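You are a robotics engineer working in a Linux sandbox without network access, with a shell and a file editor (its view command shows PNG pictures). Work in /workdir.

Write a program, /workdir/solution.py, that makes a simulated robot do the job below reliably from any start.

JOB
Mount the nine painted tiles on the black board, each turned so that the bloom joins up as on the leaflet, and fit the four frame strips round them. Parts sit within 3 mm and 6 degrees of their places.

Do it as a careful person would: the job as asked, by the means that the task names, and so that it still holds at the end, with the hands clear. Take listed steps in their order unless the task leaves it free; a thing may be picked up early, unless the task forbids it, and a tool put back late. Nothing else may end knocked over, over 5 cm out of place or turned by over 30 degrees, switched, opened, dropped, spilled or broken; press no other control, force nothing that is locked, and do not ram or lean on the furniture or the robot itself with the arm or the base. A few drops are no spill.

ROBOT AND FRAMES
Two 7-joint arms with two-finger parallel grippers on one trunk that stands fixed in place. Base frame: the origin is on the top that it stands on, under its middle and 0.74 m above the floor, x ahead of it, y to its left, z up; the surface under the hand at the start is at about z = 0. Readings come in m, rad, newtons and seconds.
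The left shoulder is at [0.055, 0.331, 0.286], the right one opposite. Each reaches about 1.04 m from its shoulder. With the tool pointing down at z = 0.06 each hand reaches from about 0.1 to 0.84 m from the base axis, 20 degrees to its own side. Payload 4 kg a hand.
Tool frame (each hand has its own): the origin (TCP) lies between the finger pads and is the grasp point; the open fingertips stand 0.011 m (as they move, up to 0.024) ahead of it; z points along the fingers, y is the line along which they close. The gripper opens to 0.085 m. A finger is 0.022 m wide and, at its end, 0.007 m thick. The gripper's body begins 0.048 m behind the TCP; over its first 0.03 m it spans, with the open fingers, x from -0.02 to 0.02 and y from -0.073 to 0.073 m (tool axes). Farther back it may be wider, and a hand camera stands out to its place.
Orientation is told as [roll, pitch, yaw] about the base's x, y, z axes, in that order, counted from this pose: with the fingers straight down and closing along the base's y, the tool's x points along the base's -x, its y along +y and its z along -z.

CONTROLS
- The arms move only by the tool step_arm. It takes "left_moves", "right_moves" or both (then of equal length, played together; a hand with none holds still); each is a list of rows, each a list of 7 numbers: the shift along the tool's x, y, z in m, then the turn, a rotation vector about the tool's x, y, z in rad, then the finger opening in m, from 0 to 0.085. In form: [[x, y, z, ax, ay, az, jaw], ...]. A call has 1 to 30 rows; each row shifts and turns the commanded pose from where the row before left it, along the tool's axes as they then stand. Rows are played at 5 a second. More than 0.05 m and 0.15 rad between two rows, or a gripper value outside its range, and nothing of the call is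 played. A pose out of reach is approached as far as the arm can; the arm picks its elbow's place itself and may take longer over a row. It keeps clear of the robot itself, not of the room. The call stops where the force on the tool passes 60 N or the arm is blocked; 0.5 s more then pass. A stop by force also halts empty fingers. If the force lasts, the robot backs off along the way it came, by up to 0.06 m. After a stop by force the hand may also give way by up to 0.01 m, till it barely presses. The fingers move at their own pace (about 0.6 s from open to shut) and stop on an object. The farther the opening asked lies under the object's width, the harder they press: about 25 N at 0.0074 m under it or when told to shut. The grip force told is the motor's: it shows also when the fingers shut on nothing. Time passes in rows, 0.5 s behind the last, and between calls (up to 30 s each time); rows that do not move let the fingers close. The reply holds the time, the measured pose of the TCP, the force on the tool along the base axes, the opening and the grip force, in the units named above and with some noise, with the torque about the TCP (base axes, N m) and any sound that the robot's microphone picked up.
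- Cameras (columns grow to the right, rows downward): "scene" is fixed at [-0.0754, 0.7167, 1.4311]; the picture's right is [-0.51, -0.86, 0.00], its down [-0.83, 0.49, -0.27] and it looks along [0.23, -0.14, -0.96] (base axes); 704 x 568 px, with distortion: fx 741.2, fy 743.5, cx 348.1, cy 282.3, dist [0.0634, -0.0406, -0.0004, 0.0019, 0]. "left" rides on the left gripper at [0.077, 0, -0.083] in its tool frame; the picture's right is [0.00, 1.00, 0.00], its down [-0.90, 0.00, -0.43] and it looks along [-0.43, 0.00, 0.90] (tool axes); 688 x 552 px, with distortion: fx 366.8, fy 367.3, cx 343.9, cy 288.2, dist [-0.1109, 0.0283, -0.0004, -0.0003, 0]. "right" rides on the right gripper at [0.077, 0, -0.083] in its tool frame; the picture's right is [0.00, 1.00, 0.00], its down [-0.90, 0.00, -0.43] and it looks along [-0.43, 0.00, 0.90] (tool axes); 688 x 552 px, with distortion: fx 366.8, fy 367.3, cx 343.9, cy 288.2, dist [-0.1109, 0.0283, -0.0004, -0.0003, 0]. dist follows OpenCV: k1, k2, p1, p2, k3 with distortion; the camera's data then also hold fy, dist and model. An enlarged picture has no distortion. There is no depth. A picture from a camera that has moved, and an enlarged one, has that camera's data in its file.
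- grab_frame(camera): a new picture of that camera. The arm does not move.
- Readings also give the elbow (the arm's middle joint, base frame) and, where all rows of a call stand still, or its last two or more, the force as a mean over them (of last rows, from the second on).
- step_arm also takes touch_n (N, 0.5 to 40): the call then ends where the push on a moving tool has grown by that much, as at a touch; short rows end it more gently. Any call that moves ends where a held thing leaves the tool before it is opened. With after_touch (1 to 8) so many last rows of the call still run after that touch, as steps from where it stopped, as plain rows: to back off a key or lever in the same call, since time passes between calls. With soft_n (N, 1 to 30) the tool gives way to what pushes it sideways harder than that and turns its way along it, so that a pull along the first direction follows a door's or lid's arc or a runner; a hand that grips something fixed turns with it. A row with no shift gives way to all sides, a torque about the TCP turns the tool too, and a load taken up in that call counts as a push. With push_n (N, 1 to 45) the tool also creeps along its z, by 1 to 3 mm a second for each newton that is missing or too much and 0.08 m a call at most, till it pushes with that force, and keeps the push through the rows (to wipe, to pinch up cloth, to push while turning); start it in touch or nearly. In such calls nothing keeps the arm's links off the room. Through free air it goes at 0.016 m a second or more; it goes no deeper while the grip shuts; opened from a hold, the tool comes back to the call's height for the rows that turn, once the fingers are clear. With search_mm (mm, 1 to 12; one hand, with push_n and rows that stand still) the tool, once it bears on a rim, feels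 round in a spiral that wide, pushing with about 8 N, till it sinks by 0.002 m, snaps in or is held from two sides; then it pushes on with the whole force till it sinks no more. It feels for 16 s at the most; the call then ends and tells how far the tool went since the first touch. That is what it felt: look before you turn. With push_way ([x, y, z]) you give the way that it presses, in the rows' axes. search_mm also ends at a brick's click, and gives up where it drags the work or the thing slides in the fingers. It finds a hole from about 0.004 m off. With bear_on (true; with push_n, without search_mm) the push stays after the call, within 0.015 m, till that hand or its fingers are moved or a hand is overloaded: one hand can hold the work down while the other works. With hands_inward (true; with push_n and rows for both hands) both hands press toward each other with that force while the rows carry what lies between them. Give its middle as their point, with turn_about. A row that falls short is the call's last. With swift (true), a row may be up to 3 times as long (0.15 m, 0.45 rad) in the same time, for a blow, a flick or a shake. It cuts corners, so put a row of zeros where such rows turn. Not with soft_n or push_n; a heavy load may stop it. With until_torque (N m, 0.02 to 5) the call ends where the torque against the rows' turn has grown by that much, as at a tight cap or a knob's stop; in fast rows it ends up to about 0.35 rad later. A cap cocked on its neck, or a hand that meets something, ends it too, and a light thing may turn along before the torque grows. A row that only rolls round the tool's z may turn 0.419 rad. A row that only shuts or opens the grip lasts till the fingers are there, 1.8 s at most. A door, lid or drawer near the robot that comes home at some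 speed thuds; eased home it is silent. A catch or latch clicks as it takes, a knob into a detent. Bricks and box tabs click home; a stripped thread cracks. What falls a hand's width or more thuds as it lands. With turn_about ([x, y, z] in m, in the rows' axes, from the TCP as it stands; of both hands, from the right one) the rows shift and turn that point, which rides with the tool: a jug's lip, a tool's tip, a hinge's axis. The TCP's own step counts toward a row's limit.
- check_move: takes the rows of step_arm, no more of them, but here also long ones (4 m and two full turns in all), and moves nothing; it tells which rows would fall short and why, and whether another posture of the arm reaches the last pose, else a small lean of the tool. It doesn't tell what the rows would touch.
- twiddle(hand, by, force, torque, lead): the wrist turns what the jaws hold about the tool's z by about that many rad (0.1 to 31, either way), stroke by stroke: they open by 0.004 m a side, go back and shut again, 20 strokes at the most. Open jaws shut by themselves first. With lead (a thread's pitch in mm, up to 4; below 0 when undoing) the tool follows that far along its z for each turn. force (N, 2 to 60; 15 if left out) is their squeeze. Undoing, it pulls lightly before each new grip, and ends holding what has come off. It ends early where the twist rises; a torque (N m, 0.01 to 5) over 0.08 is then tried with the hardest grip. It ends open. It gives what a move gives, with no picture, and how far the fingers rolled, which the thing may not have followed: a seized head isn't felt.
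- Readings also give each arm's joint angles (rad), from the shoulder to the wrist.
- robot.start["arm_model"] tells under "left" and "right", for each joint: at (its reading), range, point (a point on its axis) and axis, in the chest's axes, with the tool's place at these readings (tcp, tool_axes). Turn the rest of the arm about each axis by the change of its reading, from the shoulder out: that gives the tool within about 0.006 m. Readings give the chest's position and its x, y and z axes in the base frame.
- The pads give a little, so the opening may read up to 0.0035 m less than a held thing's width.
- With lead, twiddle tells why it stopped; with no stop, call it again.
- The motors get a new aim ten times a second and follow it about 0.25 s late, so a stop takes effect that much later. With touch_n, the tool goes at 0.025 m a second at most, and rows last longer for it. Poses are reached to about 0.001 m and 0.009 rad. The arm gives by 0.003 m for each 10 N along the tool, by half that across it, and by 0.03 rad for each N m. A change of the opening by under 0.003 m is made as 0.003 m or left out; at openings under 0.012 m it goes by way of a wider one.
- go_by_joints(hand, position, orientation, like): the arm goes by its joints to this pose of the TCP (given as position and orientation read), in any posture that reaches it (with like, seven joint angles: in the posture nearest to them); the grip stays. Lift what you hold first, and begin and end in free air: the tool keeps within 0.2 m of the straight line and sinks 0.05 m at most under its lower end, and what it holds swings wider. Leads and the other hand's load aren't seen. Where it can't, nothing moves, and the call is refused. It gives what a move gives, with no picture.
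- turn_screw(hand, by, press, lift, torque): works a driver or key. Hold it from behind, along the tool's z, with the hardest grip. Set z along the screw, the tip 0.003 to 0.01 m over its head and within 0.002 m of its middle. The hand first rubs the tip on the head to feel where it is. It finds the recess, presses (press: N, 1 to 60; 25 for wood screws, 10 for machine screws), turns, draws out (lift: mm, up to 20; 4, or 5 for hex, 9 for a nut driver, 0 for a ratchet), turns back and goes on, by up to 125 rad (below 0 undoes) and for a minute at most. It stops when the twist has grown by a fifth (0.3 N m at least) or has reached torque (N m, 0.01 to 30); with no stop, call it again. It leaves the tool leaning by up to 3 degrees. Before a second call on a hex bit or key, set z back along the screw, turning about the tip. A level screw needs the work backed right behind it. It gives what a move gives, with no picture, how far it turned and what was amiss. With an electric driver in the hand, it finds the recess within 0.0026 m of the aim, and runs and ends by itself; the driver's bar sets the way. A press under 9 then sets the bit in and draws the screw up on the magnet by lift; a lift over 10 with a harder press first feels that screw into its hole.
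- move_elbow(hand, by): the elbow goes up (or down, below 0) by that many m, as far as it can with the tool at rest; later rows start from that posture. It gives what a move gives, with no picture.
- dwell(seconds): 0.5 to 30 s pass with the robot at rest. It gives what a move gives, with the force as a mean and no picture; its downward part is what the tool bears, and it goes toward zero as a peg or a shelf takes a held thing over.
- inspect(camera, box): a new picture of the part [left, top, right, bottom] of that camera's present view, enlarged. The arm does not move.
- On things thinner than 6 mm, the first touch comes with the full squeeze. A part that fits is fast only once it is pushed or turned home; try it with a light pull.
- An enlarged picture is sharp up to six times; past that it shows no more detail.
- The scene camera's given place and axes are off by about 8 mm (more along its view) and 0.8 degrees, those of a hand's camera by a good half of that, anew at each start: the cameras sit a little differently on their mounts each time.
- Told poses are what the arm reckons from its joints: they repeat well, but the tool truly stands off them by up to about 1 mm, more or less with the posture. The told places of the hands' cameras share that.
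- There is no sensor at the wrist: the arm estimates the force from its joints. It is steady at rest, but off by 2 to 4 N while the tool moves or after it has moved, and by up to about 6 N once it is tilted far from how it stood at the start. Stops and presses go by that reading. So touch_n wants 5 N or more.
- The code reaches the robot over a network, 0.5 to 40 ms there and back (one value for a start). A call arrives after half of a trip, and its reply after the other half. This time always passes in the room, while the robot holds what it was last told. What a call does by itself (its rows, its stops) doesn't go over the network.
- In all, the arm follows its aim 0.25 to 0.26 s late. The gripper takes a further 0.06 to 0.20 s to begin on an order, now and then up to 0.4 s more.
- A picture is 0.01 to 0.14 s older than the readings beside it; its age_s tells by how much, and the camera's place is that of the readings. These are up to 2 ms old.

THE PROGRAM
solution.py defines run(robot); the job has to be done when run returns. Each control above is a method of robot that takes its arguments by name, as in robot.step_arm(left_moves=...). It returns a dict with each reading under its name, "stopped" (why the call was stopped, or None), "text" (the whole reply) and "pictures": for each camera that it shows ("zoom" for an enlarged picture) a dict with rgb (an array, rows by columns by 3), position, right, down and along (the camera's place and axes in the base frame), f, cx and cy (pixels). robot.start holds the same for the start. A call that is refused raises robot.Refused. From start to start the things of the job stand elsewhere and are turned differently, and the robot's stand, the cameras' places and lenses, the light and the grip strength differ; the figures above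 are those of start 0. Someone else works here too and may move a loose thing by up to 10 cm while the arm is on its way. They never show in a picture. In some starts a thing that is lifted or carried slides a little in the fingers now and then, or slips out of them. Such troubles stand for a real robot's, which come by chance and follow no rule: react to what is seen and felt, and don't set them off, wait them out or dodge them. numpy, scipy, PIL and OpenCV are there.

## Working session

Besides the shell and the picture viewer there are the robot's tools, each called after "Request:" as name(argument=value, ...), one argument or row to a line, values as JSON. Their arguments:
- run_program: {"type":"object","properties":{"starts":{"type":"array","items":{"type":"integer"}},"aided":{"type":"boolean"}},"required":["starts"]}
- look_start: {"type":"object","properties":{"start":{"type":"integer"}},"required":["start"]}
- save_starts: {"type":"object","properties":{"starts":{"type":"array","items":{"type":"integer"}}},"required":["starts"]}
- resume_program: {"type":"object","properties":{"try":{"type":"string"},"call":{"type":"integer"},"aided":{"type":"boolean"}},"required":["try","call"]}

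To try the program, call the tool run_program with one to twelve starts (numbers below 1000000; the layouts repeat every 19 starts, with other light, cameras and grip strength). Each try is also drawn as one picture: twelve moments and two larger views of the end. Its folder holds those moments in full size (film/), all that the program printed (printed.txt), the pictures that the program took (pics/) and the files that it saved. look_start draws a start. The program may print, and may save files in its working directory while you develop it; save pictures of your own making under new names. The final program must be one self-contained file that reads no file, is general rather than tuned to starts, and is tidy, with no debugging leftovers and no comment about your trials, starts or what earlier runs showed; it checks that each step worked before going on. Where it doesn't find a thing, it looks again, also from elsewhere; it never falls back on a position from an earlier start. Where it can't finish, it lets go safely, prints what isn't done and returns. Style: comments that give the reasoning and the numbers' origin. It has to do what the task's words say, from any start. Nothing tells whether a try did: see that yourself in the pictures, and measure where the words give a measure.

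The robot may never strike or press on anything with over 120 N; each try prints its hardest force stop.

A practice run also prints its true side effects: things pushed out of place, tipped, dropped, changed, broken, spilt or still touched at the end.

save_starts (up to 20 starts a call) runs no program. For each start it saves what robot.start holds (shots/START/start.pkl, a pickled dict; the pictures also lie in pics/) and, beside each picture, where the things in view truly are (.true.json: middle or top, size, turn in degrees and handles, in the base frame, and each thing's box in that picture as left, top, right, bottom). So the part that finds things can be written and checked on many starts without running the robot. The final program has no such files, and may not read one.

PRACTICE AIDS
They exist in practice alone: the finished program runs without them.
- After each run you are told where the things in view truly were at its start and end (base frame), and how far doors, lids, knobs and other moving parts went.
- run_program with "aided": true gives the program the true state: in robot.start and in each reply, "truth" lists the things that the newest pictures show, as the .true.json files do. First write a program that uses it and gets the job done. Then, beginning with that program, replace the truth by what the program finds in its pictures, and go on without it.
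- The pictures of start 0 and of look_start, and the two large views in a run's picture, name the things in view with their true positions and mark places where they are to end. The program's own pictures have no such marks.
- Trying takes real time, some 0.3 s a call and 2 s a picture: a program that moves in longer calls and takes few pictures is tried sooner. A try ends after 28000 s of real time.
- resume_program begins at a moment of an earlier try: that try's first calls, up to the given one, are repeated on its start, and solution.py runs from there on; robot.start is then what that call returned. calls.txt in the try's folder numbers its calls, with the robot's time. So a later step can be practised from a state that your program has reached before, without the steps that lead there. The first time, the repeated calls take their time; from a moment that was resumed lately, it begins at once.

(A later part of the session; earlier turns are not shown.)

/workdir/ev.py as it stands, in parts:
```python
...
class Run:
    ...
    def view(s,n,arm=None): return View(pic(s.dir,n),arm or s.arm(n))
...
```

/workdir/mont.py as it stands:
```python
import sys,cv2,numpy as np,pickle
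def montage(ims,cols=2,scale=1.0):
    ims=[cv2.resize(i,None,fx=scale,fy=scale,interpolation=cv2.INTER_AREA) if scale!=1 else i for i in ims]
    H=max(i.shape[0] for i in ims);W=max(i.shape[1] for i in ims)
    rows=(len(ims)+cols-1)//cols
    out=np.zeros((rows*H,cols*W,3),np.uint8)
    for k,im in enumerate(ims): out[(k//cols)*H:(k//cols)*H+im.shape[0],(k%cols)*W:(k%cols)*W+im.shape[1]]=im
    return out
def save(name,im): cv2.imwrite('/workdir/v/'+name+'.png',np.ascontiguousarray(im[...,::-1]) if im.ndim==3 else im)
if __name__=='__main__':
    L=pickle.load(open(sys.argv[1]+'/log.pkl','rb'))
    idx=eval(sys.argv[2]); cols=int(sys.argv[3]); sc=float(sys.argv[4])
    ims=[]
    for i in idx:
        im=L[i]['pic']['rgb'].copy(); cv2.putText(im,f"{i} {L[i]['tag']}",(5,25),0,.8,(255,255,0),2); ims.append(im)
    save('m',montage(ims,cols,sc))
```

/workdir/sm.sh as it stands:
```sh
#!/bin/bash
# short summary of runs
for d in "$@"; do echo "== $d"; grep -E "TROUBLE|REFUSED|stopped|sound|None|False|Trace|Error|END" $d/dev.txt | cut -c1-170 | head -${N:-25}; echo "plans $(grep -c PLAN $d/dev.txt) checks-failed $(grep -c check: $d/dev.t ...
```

```bash
cd /workdir && ./sm.sh runs/011_*; grep -E "SEAT" runs/011_start7/dev.txt | head -9 | cut -c1-100; sed -n '/PLAN strip/,$p' runs/011_start7/dev.txt | head -60 | cut -c1-190
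```

```text
== runs/011_start7
[99 p29 122s]   track blue False (376.2 401.0 10.0 | 108.4 -0.0 0.0) true(375 403 10 | 108 t0) m0.97
[102 p29 124s] TROUBLE in carry_out the jaws did not close on the tile for row 1, column 1
[151 p41 168s] TROUBLE in carry_out the tile for row 1, column 1 would not go down into its place
[208 p54 221s] TROUBLE in carry_out the tile for row 1, column 1 would not go down into its place
[266 p67 279s] TROUBLE in carry_out the tile for row 1, column 1 would not go down into its place
[324 p80 332s] TROUBLE in carry_out the tile for row 1, column 1 would not go down into its place
[380 p93 383s] TROUBLE in carry_out the tile for row 1, column 1 would not go down into its place
[439 p106 443s] TROUBLE in carry_out the tile for row 1, column 1 would not go down into its place
[497 p119 502s] TROUBLE in carry_out the tile for row 1, column 1 would not go down into its place
[548 p131 560s] TROUBLE in carry_out the fingers have no room to mount the tile for row 1, column 2
[693 p169 683s] TROUBLE in carry_out the fingers have no room to mount the tile for row 3, column 2
[937 p212 857s] TROUBLE in carry_out frame strip 4 would not go down into its place
[1000 p225 904s] TROUBLE in carry_out frame strip 4 would not go down into its place
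[1014 p228 917s]   SEAT strip3 False ['(0.1 -0.7 0.2 | 179.8 -0.0 0.0)']
[1087 p239 969s] TROUBLE in carry_out frame strip 4 would not go down into its place
[1164 p252 1024s] TROUBLE in carry_out frame strip 4 would not go down into its place
[1235 p265 1072s] TROUBLE in carry_out frame strip 4 would not go down into its place
[1317 p278 1124s] TROUBLE in carry_out frame strip 4 would not go down into its place
[1335 p281 1137s] END {'t_check_move': 30, 't_step_arm': 755, 't_grab_frame': 197, 't_inspect': 1}
plans 30 checks-failed 0
[535 p127 547s]   SEAT green True ['(-0.1 -0.1 0.2 | -0.1 -0.0 0.0)']
[562 p134 570s]   SEAT green True ['(-0.2 -0.1 0.2 | 0.1 -0.0 0.0)']
[580 p139 583s]   SEAT yellow True ['(-1.0 -0.0 0.2 | 0.0 -0.0 0.0)']
[599 p144 600s]   SEAT orange True ['(-0.2 1.1 0.2 | -0.3 -0.0 0.0)']
[617 p149 615s]   SEAT teal True ['(-0.1 1.1 0.2 | 0.3 -0.0 0.0)']
[638 p154 638s]   SEAT white True ['(-0.1 1.2 0.2 | 0.4 -0.0 0.0)']
[656 p159 652s]   SEAT red True ['(-0.8 0.7 0.2 | 0.1 -0.0 0.0)']
[683 p166 674s]   SEAT blue True ['(-0.4 -0.2 0.2 | -0.7 -0.0 0.0)']
[707 p172 693s]   SEAT green True ['(-0.2 -0.0 0.2 | 0.1 -0.0 0.0)']
[750 p183 728s] PLAN strip1 True right (-6.1 0.0 25.1 | 180.0 14.3 0.0) 0.036 2 (249.4 -88.2 23.8 | 96.2 -0.0 0.0) lift [0. 0.]
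[753 p184 732s]   track strip1 True (226.4 -418.4 11.0 | -178.3 -0.0 0.0) true(225 -418 11 | -179 t0) [112, 32]/[139, 32]
[755 p184 733s]   lower -0.5 
[758 p185 736s]   inhand (226.7 -417.7 58.3 | -178.1 -0.3 -0.3) true(226 -417 58 | -178 t0) g (-6.4 0.1 24.7 | 179.9 13.9 0.0) [57, 32]/[57, 32]
[761 p186 743s]   inhand (280.3 -84.7 67.7 | 95.9 0.0 0.1) true(279 -84 68 | 96 t1) g (-6.4 0.1 24.7 | 179.9 13.9 0.0) [37, 32]/[57, 32]
[761 p186 743s]   board True (362.9 -75.2 -0.2 | -83.5 -0.0 0.0) true(361 -75 18 | -84 t0) [97, 52]/[106, 90]
[763 p186 744s]   settle 0.33
[764 p186 745s]   lower 16.6 touch
[765 p187 745s]   inhand (252.2 -86.9 46.0 | 96.7 -0.2 -0.5) true(251 -86 46 | 96 t0) g (-6.2 0.4 24.4 | 179.6 14.0 -0.1) [56, 23]/[58, 32]
[768 p188 747s]   inhand (281.0 -83.8 68.5 | 96.7 0.2 -0.0) true(280 -83 68 | 96 t1) g (-6.2 0.4 24.4 | 179.6 14.0 -0.1) [35, 32]/[56, 32]
[768 p188 748s]   board True (362.7 -75.4 -0.2 | -83.5 -0.0 0.0) true(361 -75 18 | -84 t0) [97, 58]/[108, 92]
[784 p188 755s]   settle 0.73
[785 p188 756s]   lower 0.4 
[786 p189 757s]   inhand (251.0 -88.2 29.4 | 96.8 0.2 -0.3) true(249 -88 29 | 96 t1) g (-6.3 0.5 24.6 | 179.6 14.2 -0.2) [59, 16]/[59, 32]
[790 p190 760s]   board True (362.8 -75.1 -0.2 | -83.5 -0.0 0.0) true(361 -75 18 | -84 t0) [68, 56]/[71, 63]
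[790 p190 760s]   track strip1 True (251.8 -88.5 24.0 | 96.4 -0.0 0.0) true(250 -88 24 | 96 t0) [111, 15]/[130, 32]
[790 p190 760s]   SEAT strip1 True ['(-0.7 -1.1 0.2 | -0.1 -0.0 0.0)']
[791 p190 761s] PLAN strip2 True right (0.0 0.0 24.5 | 180.0 -0.0 0.0) 0.036 0 (475.1 -62.3 23.8 | -83.5 -0.0 0.0) lift [0. 0.]
[793 p191 763s]   track strip2 True (358.8 -339.3 11.0 | -0.7 -0.0 0.0) true(358 -339 11 | -1 t0) [111, 32]/[136, 32]
[793 p191 763s]   track strip3 True (328.3 -290.6 11.0 | 0.1 -0.0 0.0) true(328 -290 11 | 0 t0) [62, 16]/[93, 16]
[793 p191 763s]   track strip4 True (358.1 -235.6 11.0 | 0.3 -0.0 0.0) true(358 -235 11 | 0 t0) [84, 16]/[108, 16]
[795 p191 764s]   lower -0.4 
[798 p192 767s]   inhand (358.9 -339.7 58.1 | -0.2 -0.3 -0.2) true(358 -339 58 | -1 t0) g (2.5 0.0 24.0 | 179.6 -0.2 0.0) [64, 31]/[64, 32]
[800 p193 769s]   inhand (446.2 -67.0 70.0 | -83.3 -0.9 0.2) true(445 -66 69 | -84 t0) g (2.8 0.2 22.7 | 179.6 -1.2 0.1) [42, 30]/[62, 32]
[800 p193 770s]   board True (363.4 -76.7 -0.2 | -83.5 -0.0 0.0) true(361 -75 18 | -84 t0) [43, 18]/[45, 42]
[816 p193 779s]   settle 0.70
[817 p193 779s]   lower 17.5 touch
[818 p194 780s]   inhand (477.8 -65.2 47.1 | -83.8 -0.8 0.0) true(477 -64 46 | -84 t0) g (2.8 0.3 23.1 | 179.7 -1.5 0.1) [63, 30]/[63, 32]
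[821 p195 782s]   inhand (447.6 -68.2 68.4 | -83.2 -0.3 -0.3) true(446 -67 67 | -84 t1) g (2.9 0.2 22.7 | 179.7 -1.8 0.1) [45, 29]/[63, 32]
[821 p195 782s]   board True (363.4 -76.7 -0.2 | -83.6 -0.0 0.0) true(361 -75 18 | -84 t0) [45, 24]/[46, 41]
[823 p195 783s]   settle 0.34
[824 p195 785s]   lower -0.1 
[825 p196 785s]   inhand (475.8 -64.9 29.3 | -83.6 0.4 -0.4) true(474 -64 29 | -84 t2) g (2.9 0.3 22.9 | 179.7 -1.6 0.1) [62, 26]/[63, 32]
[829 p197 788s]   board True (363.0 -77.2 -0.2 | -83.6 -0.0 0.0) true(361 -75 18 | -84 t0) [31, 33]/[32, 38]
[829 p197 788s]   track strip2 True (475.1 -64.5 24.0 | -83.4 -0.0 0.0) true(474 -64 24 | -84 t0) [104, 32]/[135, 32]
[829 p197 788s]   SEAT strip2 True ['(-0.1 -0.2 0.2 | 0.1 -0.0 0.0)']
[830 p197 789s] PLAN strip3 True right (0.0 0.0 24.5 | 180.0 -0.0 0.0) 0.036 1 (350.4 35.1 23.8 | 6.4 -0.0 0.0) lift [0. 0.]
[832 p198 791s]   track strip3 True (328.7 -290.5 11.0 | 0.2 -0.0 0.0) true(328 -290 11 | 0 t0) [109, 29]/[135, 32]
[832 p198 791s]   track strip4 True (358.7 -235.3 11.0 | 0.3 -0.0 0.0) true(358 -235 11 | 0 t0) [83, 16]/[83, 16]
[834 p198 792s]   lower 0.7 
[837 p199 794s]   inhand (328.4 -290.2 57.8 | 0.2 -0.3 -0.1) true(327 -290 58 | 0 t0) g (2.4 0.1 24.9 | 179.8 0.1 -0.0) [67, 31]/[67, 32]
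[839 p200 797s]   inhand (355.8 5.1 69.4 | 6.4 -0.8 -0.0) true(354 6 69 | 6 t0) g (2.6 0.1 23.9 | 179.8 -0.7 -0.1) [50, 31]/[65, 32]
[839 p200 797s]   board True (363.4 -76.1 -0.2 | -83.6 -0.0 0.0) true(361 -75 18 | -84 t0) [42, 23]/[42, 24]
[855 p200 804s]   settle 0.93
[856 p200 805s]   lower -0.0 
[857 p201 806s]   inhand (351.7 36.1 28.3 | 6.2 0.4 0.1) true(350 37 28 | 6 t1) g (2.5 0.3 24.4 | 179.8 -0.3 -0.1) [62, 20]/[65, 32]
[861 p202 809s]   board True (363.4 -76.1 -0.2 | -83.6 -0.0 0.0) true(361 -75 18 | -84 t0) [5, 4]/[7, 4]
[861 p202 809s]   track strip3 True (351.6 35.9 24.0 | 6.4 -0.0 0.0) true(350 37 24 | 6 t0) [103, 23]/[110, 32]
[861 p202 809s]   SEAT strip3 True ['(0.8 -0.4 0.2 | -0.1 -0.0 0.0)']
[862 p202 810s] PLAN strip4 True right (0.0 0.0 24.5 | 0.0 -0.0 0.0) 0.036 3 (376.1 -188.4 23.8 | -173.6 -0.0 0.0) lift [0. 0.]
[864 p203 813s]   track strip4 True (359.2 -235.8 11.0 | 0.3 -0.0 0.0) true(358 -235 11 | 0 t0) [111, 30]/[135, 32]
[866 p203 814s]   lower 0.2 
[869 p204 816s]   inhand (359.0 -235.9 58.1 | 0.4 0.2 -0.1) true(358 -235 58 | 0 t0) g (0.3 -0.0 25.0 | -0.1 -0.2 0.1) [71, 30]/[71, 32]
[871 p205 820s]   inhand (374.9 -158.2 68.8 | -173.4 0.6 -0.4) true(373 -158 68 | -174 t0) g (-0.0 -0.2 24.1 | -0.2 -0.8 0.2) [41, 30]/[68, 32]
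[871 p205 820s]   board True (362.1 -76.1 -0.2 | -83.5 -0.0 0.0) true(361 -75 18 | -84 t0) [36, 18]/[36, 19]
[874 p205 822s]   settle 0.27
[875 p205 822s]   lower 18.0 touch
[876 p206 823s]   inhand (377.5 -188.1 46.4 | -173.2 0.6 0.1) true(376 -188 46 | -174 t0) g (-0.1 -0.0 24.5 | -0.3 -0.9 0.2) [53, 27]/[68, 32]
[879 p207 825s]   inhand (373.7 -158.6 67.5 | -173.2 0.1 0.1) true(372 -158 67 | -174 t1) g (-0.1 -0.0 24.5 | -0.3 -0.9 0.2) [40, 30]/[68, 32]
[879 p207 825s]   board True (361.9 -76.5 -0.2 | -83.4 -0.0 0.0) true(361 -75 18 | -84 t0) [35, 20]/[35, 20]
```

```bash
cd /workdir && sed -n '/PLAN green/,$p' runs/011_start7/dev.txt | head -24 | cut -c1-190; grep -B8 "no room" runs/011_start7/dev.txt | cut -c1-190; python3 - <<'E'
from ev import *
r=Run('011'); save('m',montage([r.view(n).rgb[100:600,100:668] for n in (29,30,31,32,33,34)],3,.9))
E
```

```text
[96 p28 118s] PLAN green True left (-5.1 0.0 20.5 | 180.0 14.3 0.0) 0.070 0 (422.5 -1.8 22.8 | -83.6 -0.0 0.0) lift [0. 0.]
[99 p29 122s]   track green True (281.6 365.0 10.0 | 132.8 -0.0 0.0) true(281 366 10 | 133 t0) m0.97
[99 p29 122s]   track blue False (376.2 401.0 10.0 | 108.4 -0.0 0.0) true(375 403 10 | 108 t0) m0.97
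[101 p29 123s]   lower -0.0 
[102 p29 124s] TROUBLE in carry_out the jaws did not close on the tile for row 1, column 1
[106 p30 126s] found green (203.3 382.1 10.0 | 138.1 -0.0 0.0) true(202 384 10 | 138 t0)
[111 p31 131s]   board True (362.8 -74.6 -0.2 | -83.8 -0.0 0.0) true(362 -74 18 | -84 t0) [214, 179, 144]/[220, 198, 157]
[112 p31 134s] PLAN green True left (-10.0 0.0 19.9 | 180.0 28.6 0.0) 0.070 0 (421.3 -1.9 22.8 | -83.8 -0.0 0.0) lift [0. 0.]
[116 p32 139s]   track green True (202.8 382.4 10.0 | 138.0 -0.0 0.0) true(202 384 10 | 138 t0) m0.97
[118 p32 141s]   lower 0.6 
[121 p33 143s]   inhand (202.0 381.6 57.9 | 138.0 1.3 0.1) true(202 383 57 | 138 t0) g (-11.5 -1.6 19.0 | -180.0 30.2 0.1) m0.97
[124 p34 150s]   inhand (419.8 -2.4 56.7 | -83.7 0.1 -0.1) true(420 -2 56 | -84 t1) g (-11.5 -1.6 19.0 | -180.0 30.2 0.1) m0.96
[124 p34 150s]   board True (361.9 -74.9 -0.2 | -83.9 -0.0 0.0) true(362 -74 18 | -84 t0) [140, 212, 97]/[154, 296, 121]
[127 p34 152s]   lower 10.7 touch
[128 p35 152s]   inhand (420.5 -2.7 31.3 | -84.1 -0.1 0.3) true(420 -3 30 | -84 t1) g (-11.5 -1.6 19.0 | -180.0 30.2 0.1) m0.96
[131 p36 154s]   inhand (420.1 -3.5 56.5 | -83.5 0.2 -0.0) true(420 -4 56 | -83 t1) g (-11.5 -1.6 19.0 | -180.0 30.2 0.1) m0.96
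[131 p36 154s]   board True (362.0 -74.9 -0.2 | -83.9 -0.0 0.0) true(362 -74 18 | -84 t0) [137, 216, 100]/[153, 294, 121]
[135 p36 157s]   lower 10.2 touch
[136 p37 157s]   inhand (420.8 -2.0 30.3 | -83.6 0.2 -0.0) true(420 -2 29 | -83 t1) g (-11.5 -1.6 19.0 | -180.0 30.2 0.1) m0.97
[139 p38 160s]   inhand (420.1 -4.0 57.1 | -84.0 0.1 -0.0) true(419 -4 56 | -84 t1) g (-11.5 -1.6 19.0 | -180.0 30.2 0.1) m0.96
[139 p38 160s]   board True (362.1 -75.2 -0.2 | -83.9 -0.0 0.0) true(362 -74 18 | -84 t0) [144, 212, 92]/[155, 293, 123]
[142 p38 162s]   lower 10.6 touch
[143 p39 162s]   inhand (419.7 -2.8 31.1 | -83.5 0.1 0.4) true(419 -3 30 | -83 t1) g (-11.5 -1.6 19.0 | -180.0 30.2 0.1) m0.97
[146 p40 164s]   inhand (420.6 -4.2 56.9 | -84.0 -0.1 0.1) true(420 -4 56 | -84 t1) g (-11.5 -1.6 19.0 | -180.0 30.2 0.1) m0.96
[538 p128 552s]   track red True (439.3 128.2 10.0 | 167.0 -0.0 0.0) true(439 130 10 | 167 t0) m0.96
[539 p128 552s] PLAN yellow True left (0.0 0.0 19.8 | 90.0 -0.0 0.0) 0.070 0 (427.9 -68.9 22.8 | -83.8 -0.0 0.0) lift [0. 0.]
[541 p129 554s]   track yellow True (364.8 123.6 10.0 | -88.9 -0.0 0.0) true(364 124 10 | -89 t0) m0.95
[541 p129 554s]   track red True (439.2 128.2 10.0 | 166.9 -0.0 0.0) true(439 130 10 | 167 t0) m0.96
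[543 p129 555s]   lower -0.6 
[546 p130 557s]   inhand (365.2 123.7 57.1 | -88.7 0.1 0.1) true(365 124 57 | -89 t0) g (0.0 -0.2 19.2 | 90.0 0.0 0.0) m0.96
[548 p131 560s]   inhand (426.9 -68.9 56.5 | -84.0 -0.0 0.1) true(426 -69 57 | -84 t0) g (0.0 -0.2 19.2 | 90.0 0.0 0.0) m0.97
[548 p131 560s]   board True (361.1 -76.5 -0.2 | -83.8 -0.0 0.0) true(361 -75 18 | -84 t0) [77, 151, 53]/[80, 228, 61]
[548 p131 560s] TROUBLE in carry_out the fingers have no room to mount the tile for row 1, column 2
--
[683 p166 674s]   track blue True (288.3 -17.3 23.0 | -84.5 -0.0 0.0) true(288 -17 23 | -84 t0) m0.97
[683 p166 674s]   SEAT blue True ['(-0.4 -0.2 0.2 | -0.7 -0.0 0.0)']
[684 p166 674s] PLAN purple True left (0.0 0.0 19.8 | 0.0 -0.0 0.0) 0.070 0 (295.7 -83.3 22.8 | -83.8 -0.0 0.0) lift [0. 0.]
[686 p167 676s]   track purple True (572.7 358.7 10.0 | 143.8 -0.0 0.0) true(572 360 10 | 144 t0) m0.97
[688 p167 677s]   lower 0.6 
[691 p168 680s]   inhand (571.3 359.1 55.4 | 143.8 -1.2 0.0) true(572 360 57 | 144 t0) g (-1.6 0.6 21.6 | 0.1 1.5 -0.1) m0.84
[693 p169 683s]   inhand (295.0 -80.7 57.6 | -83.9 2.2 0.2) true(295 -82 57 | -84 t1) g (-0.2 0.8 19.2 | -0.2 -0.6 -0.2) m0.96
[693 p169 683s]   board True (361.8 -75.8 -0.2 | -83.8 -0.0 0.0) true(361 -75 18 | -84 t0) [104, 12, 60]/[109, 13, 80]
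[693 p169 683s] TROUBLE in carry_out the fingers have no room to mount the tile for row 3, column 2
```

View /workdir/v/m.png

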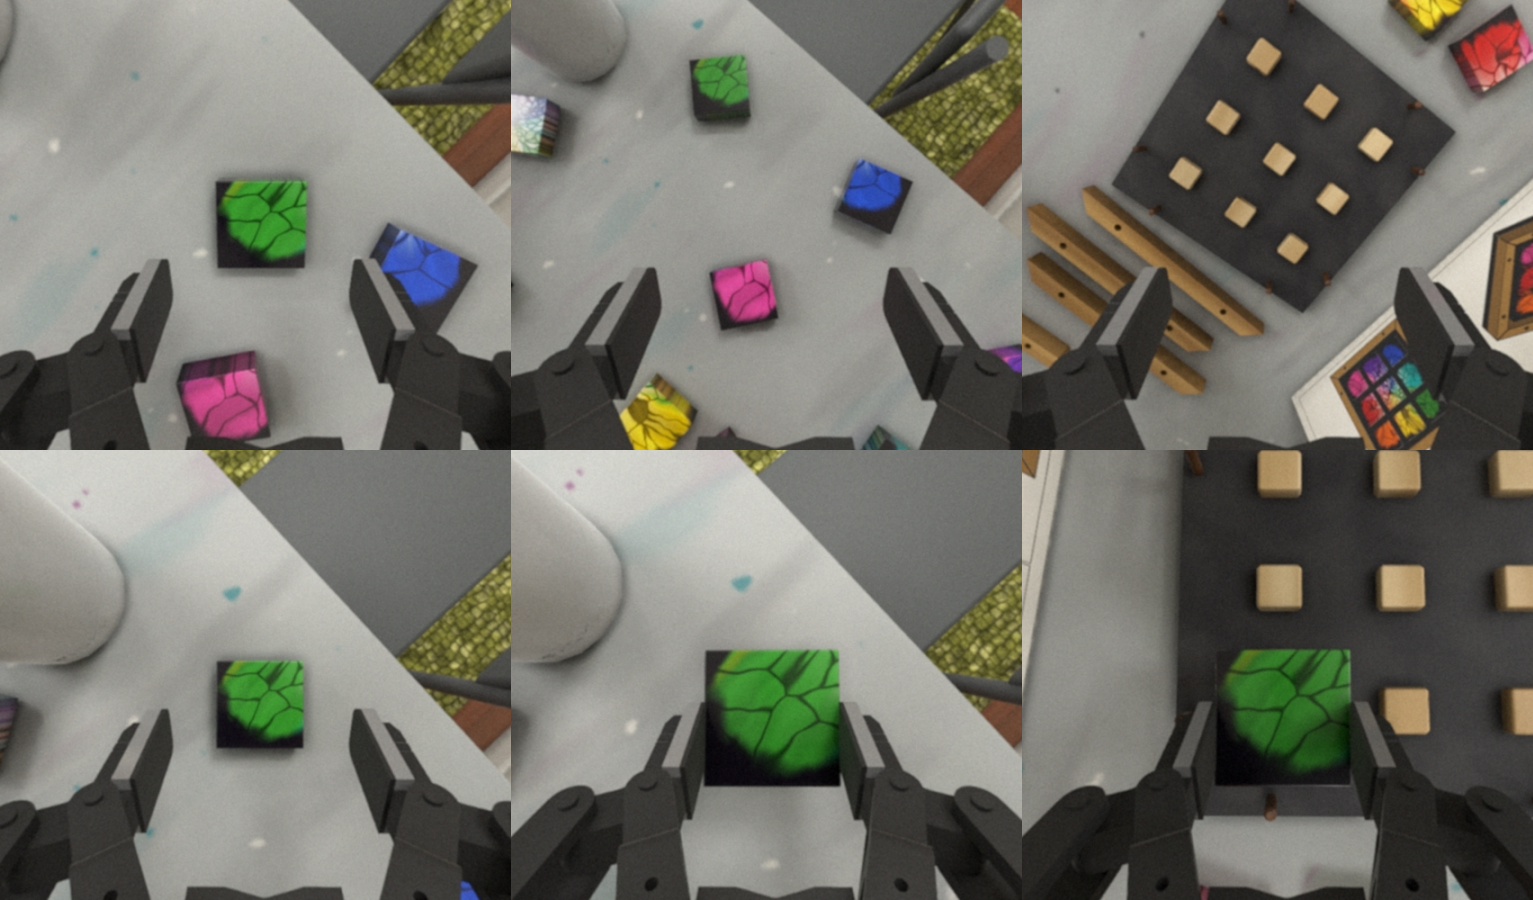

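```bash
cd /workdir && ls && wc -l src/*.py && cat build.sh && cat src/a_head.py
```

```text
__pycache__
build.sh
ev.py
fit2.py
fitboard.py
geo.py
hand.py
leaf0.py
mont.py
off.py
pics
runs
shots
sm.sh
solution.py
src
start0
sub.py
t1.py
t2.py
t3.py
t4.py
t5.py
t6.py
tab.py
v
xlib.py
  136 src/a_head.py
  392 src/b_vision.py
  150 src/c_arm.py
  198 src/d_world.py
  165 src/e_plan.py
  309 src/f_job.py
   74 src/z_dev.py
 1424 total
#!/bin/bash
cd /workdir
{ for f in a_head b_vision c_arm d_world e_plan f_job; do cat src/$f.py; [ $f != f_job ] && printf '\n\n'; done; [ "$1" != final ] && cat src/z_dev.py; } > solution.py
python3 -m py_compile solution.py && python3 -m pyflakes solution.py 2>/dev/null; wc -l solution.py
"""Mounts the nine bloom tiles on the black board and fits the four frame strips round them.

1. Both hands sweep the table with their cameras, find the board and the parts, and read the
   leaflet's view FROM ABOVE, which gives each tile's painting, place and turn.
2. A hand calibrates its camera on the board before it touches anything.
3. The tiles, then the strips, are moved one by one. Each move is planned clear of all that is
   known; the part is measured again before the grasp, in the fingers, and on the board.
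   A part that is not found seated afterwards simply counts as loose again.

Lengths are in m and angles in rad. A pose is a 4 x 4 matrix in the base frame, or the six
numbers x, y, z, yaw, pitch, roll.
"""
import itertools
from dataclasses import dataclass

import cv2
import numpy as np
from scipy.spatial.transform import Rotation

QUARTER = np.pi / 2

# The kit, as measured with the hand cameras.
BOARD, BOARD_TOP = 0.244, 0.013
PITCH, PEG, PEG_TOP, PEG_CHAMFER = 0.066, 0.024, 0.0225, 0.0025
DOWEL_ALONG, DOWEL_OUT, DOWEL_RADIUS, DOWEL_TOP = 0.070, 0.113, 0.003, 0.035
TILE = np.array([0.052, 0.052, 0.020])
STRIP = np.array([0.242, 0.018, 0.022])
HOLE_RADIUS = 0.0038
CELLS = [(column * PITCH, row * PITCH) for row in (1, 0, -1) for column in (-1, 0, 1)]

# The leaflet is an A3 card that leans back; its view FROM ABOVE is a square low on its right.
CARD_WIDTH, CARD_LENGTH, CARD_LEAN = 0.42, 0.30, np.radians(30)
PANEL, PANEL_HEIGHT, PANEL_RIGHT = 0.103, 0.060, 0.101

# The clock face of the kit next door lies on a rest and can overhang a strip.
DISC_RADIUS, DISC_BOTTOM, DISC_TOP, REST = 0.09, 0.045, 0.051, 0.075


# ---------------------------------------------------------------- geometry

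def rigid(x=0.0, y=0.0, z=0.0, yaw=0.0, pitch=0.0, roll=0.0):
    (cy, cp, cr), (sy, sp, sr) = np.cos([yaw, pitch, roll]), np.sin([yaw, pitch, roll])
    return np.array([[cy * cp, cy * sp * sr - sy * cr, cy * sp * cr + sy * sr, x],
                     [sy * cp, sy * sp * sr + cy * cr, sy * sp * cr - cy * sr, y],
                     [-sp, cp * sr, cp * cr, z],
                     [0.0, 0.0, 0.0, 1.0]])


def numbers(pose):
    """The inverse of rigid()."""
    return np.r_[pose[:3, 3], np.arctan2(pose[1, 0], pose[0, 0]),
                 -np.arcsin(np.clip(pose[2, 0], -1, 1)), np.arctan2(pose[2, 1], pose[2, 2])]


def inverse(pose):
    return np.linalg.inv(pose)


def apply(pose, points):
    return np.asarray(points) @ pose[:3, :3].T + pose[:3, 3]


def apart(a, b):
    """The distance and the angle between two poses."""
    cosine = (np.trace(a[:3, :3].T @ b[:3, :3]) - 1) / 2
    return np.linalg.norm(a[:3, 3] - b[:3, 3]), np.arccos(np.clip(cosine, -1, 1))


def nearest_turn(angle, to, period=2 * np.pi):
    """The angle plus as many periods as bring it closest to another."""
    return angle + period * np.round((to - angle) / period)


def corners(low, high):
    return np.array(list(itertools.product(*zip(low, high))))


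def square(side, *heights):
    half = side / 2
    return np.array([(x, y, z) for x in (-half, half) for y in (-half, half) for z in heights])


def circle(radius, *heights, count=16):
    turns = np.linspace(0, 2 * np.pi, count, endpoint=False)
    return np.array([(radius * np.cos(t), radius * np.sin(t), z) for t in turns for z in heights])


def lattice(low, high, spacing):
    """Points that fill a box, its faces included."""
    axes = [np.linspace(a, b, int(np.ceil((b - a) / spacing)) + 1) for a, b in zip(low, high)]
    return np.stack(np.meshgrid(*axes), -1).reshape(-1, len(axes))


# The board's frame lies on the table under its middle, x and y as right and up on the leaflet.
# A part's frame is at its middle: a tile's axes are the board's once it is mounted, and a
# strip's y points to its long side. Each solid below is the convex hull of its points.
SLAB = square(BOARD, 0, BOARD_TOP)
PEGS = [np.r_[square(PEG, BOARD_TOP, PEG_TOP - PEG_CHAMFER), square(PEG - 2 * PEG_CHAMFER, PEG_TOP)]
        + (x, y, 0) for x, y in CELLS]
DOWELS = [apply(rigid(yaw=k * QUARTER) @ rigid(x, DOWEL_OUT), circle(DOWEL_RADIUS, BOARD_TOP, DOWEL_TOP - 0.0005))
          for k in range(4) for x in (-DOWEL_ALONG, DOWEL_ALONG)]
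TILE_BODY = corners(-TILE / 2, TILE / 2)
STRIP_BODY = np.array([(x - np.sign(x) * STRIP[1] * (y < 0), y, z) for x, y, z in corners(-STRIP / 2, STRIP / 2)])
HOLES = [circle(HOLE_RADIUS, STRIP[2] / 2) + (x, 0, 0) for x in (-DOWEL_ALONG, DOWEL_ALONG)]
TILE_PLACES = [rigid(x, y, BOARD_TOP + TILE[2] / 2) for x, y in CELLS]
STRIP_PLACES = [rigid(yaw=k * QUARTER) @ rigid(0, DOWEL_OUT, BOARD_TOP + STRIP[2] / 2) for k in range(4)]


# ---------------------------------------------------------------- the hand's shape

DOWN = np.diag([-1.0, 1.0, -1.0, 1.0])  # the tool's axes at orientation [0, 0, 0]
OPEN = 0.085
THIN_END = 0.006  # a finger is its bare pad only over this last length


def fingertip(opening):
    """How far the tips stand ahead of the TCP: they swing on 57 mm links, from 11 to 24.5 mm."""
    return np.sqrt(0.0571 ** 2 - (opening / 2 - 0.0055) ** 2) - 0.0325


def finger_boxes(opening):
    """Pad, backing and knuckle of both fingers: (low, high) in the tool frame."""
    y, tip = opening / 2, fingertip(opening)
    finger = [((-0.011, y, tip - 0.038), (0.011, y + 0.0065, tip)),
              ((-0.008, y, tip - 0.038), (0.008, y + 0.0135, tip - THIN_END)),
              ((-0.020, y, tip - 0.062), (0.020, y + 0.035, tip - 0.038))]
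    return finger + [((a[0], -b[1], a[2]), (b[0], -a[1], b[2])) for a, b in finger]


WRIST_BOXES = [((-0.020, -0.074, -0.095), (0.020, 0.074, -0.048)),  # palm
               ((-0.040, -0.045, -0.350), (0.040, 0.045, -0.085)),  # body and wrist
               ((0.035, -0.018, -0.135), (0.100, 0.018, -0.083)),  # camera on its stalk
               ((0.035, -0.047, -0.180), (0.080, 0.047, -0.135)),  # housing behind the camera
               ((-0.060, -0.016, -0.130), (-0.035, 0.016, -0.088))]  # box opposite the camera
```

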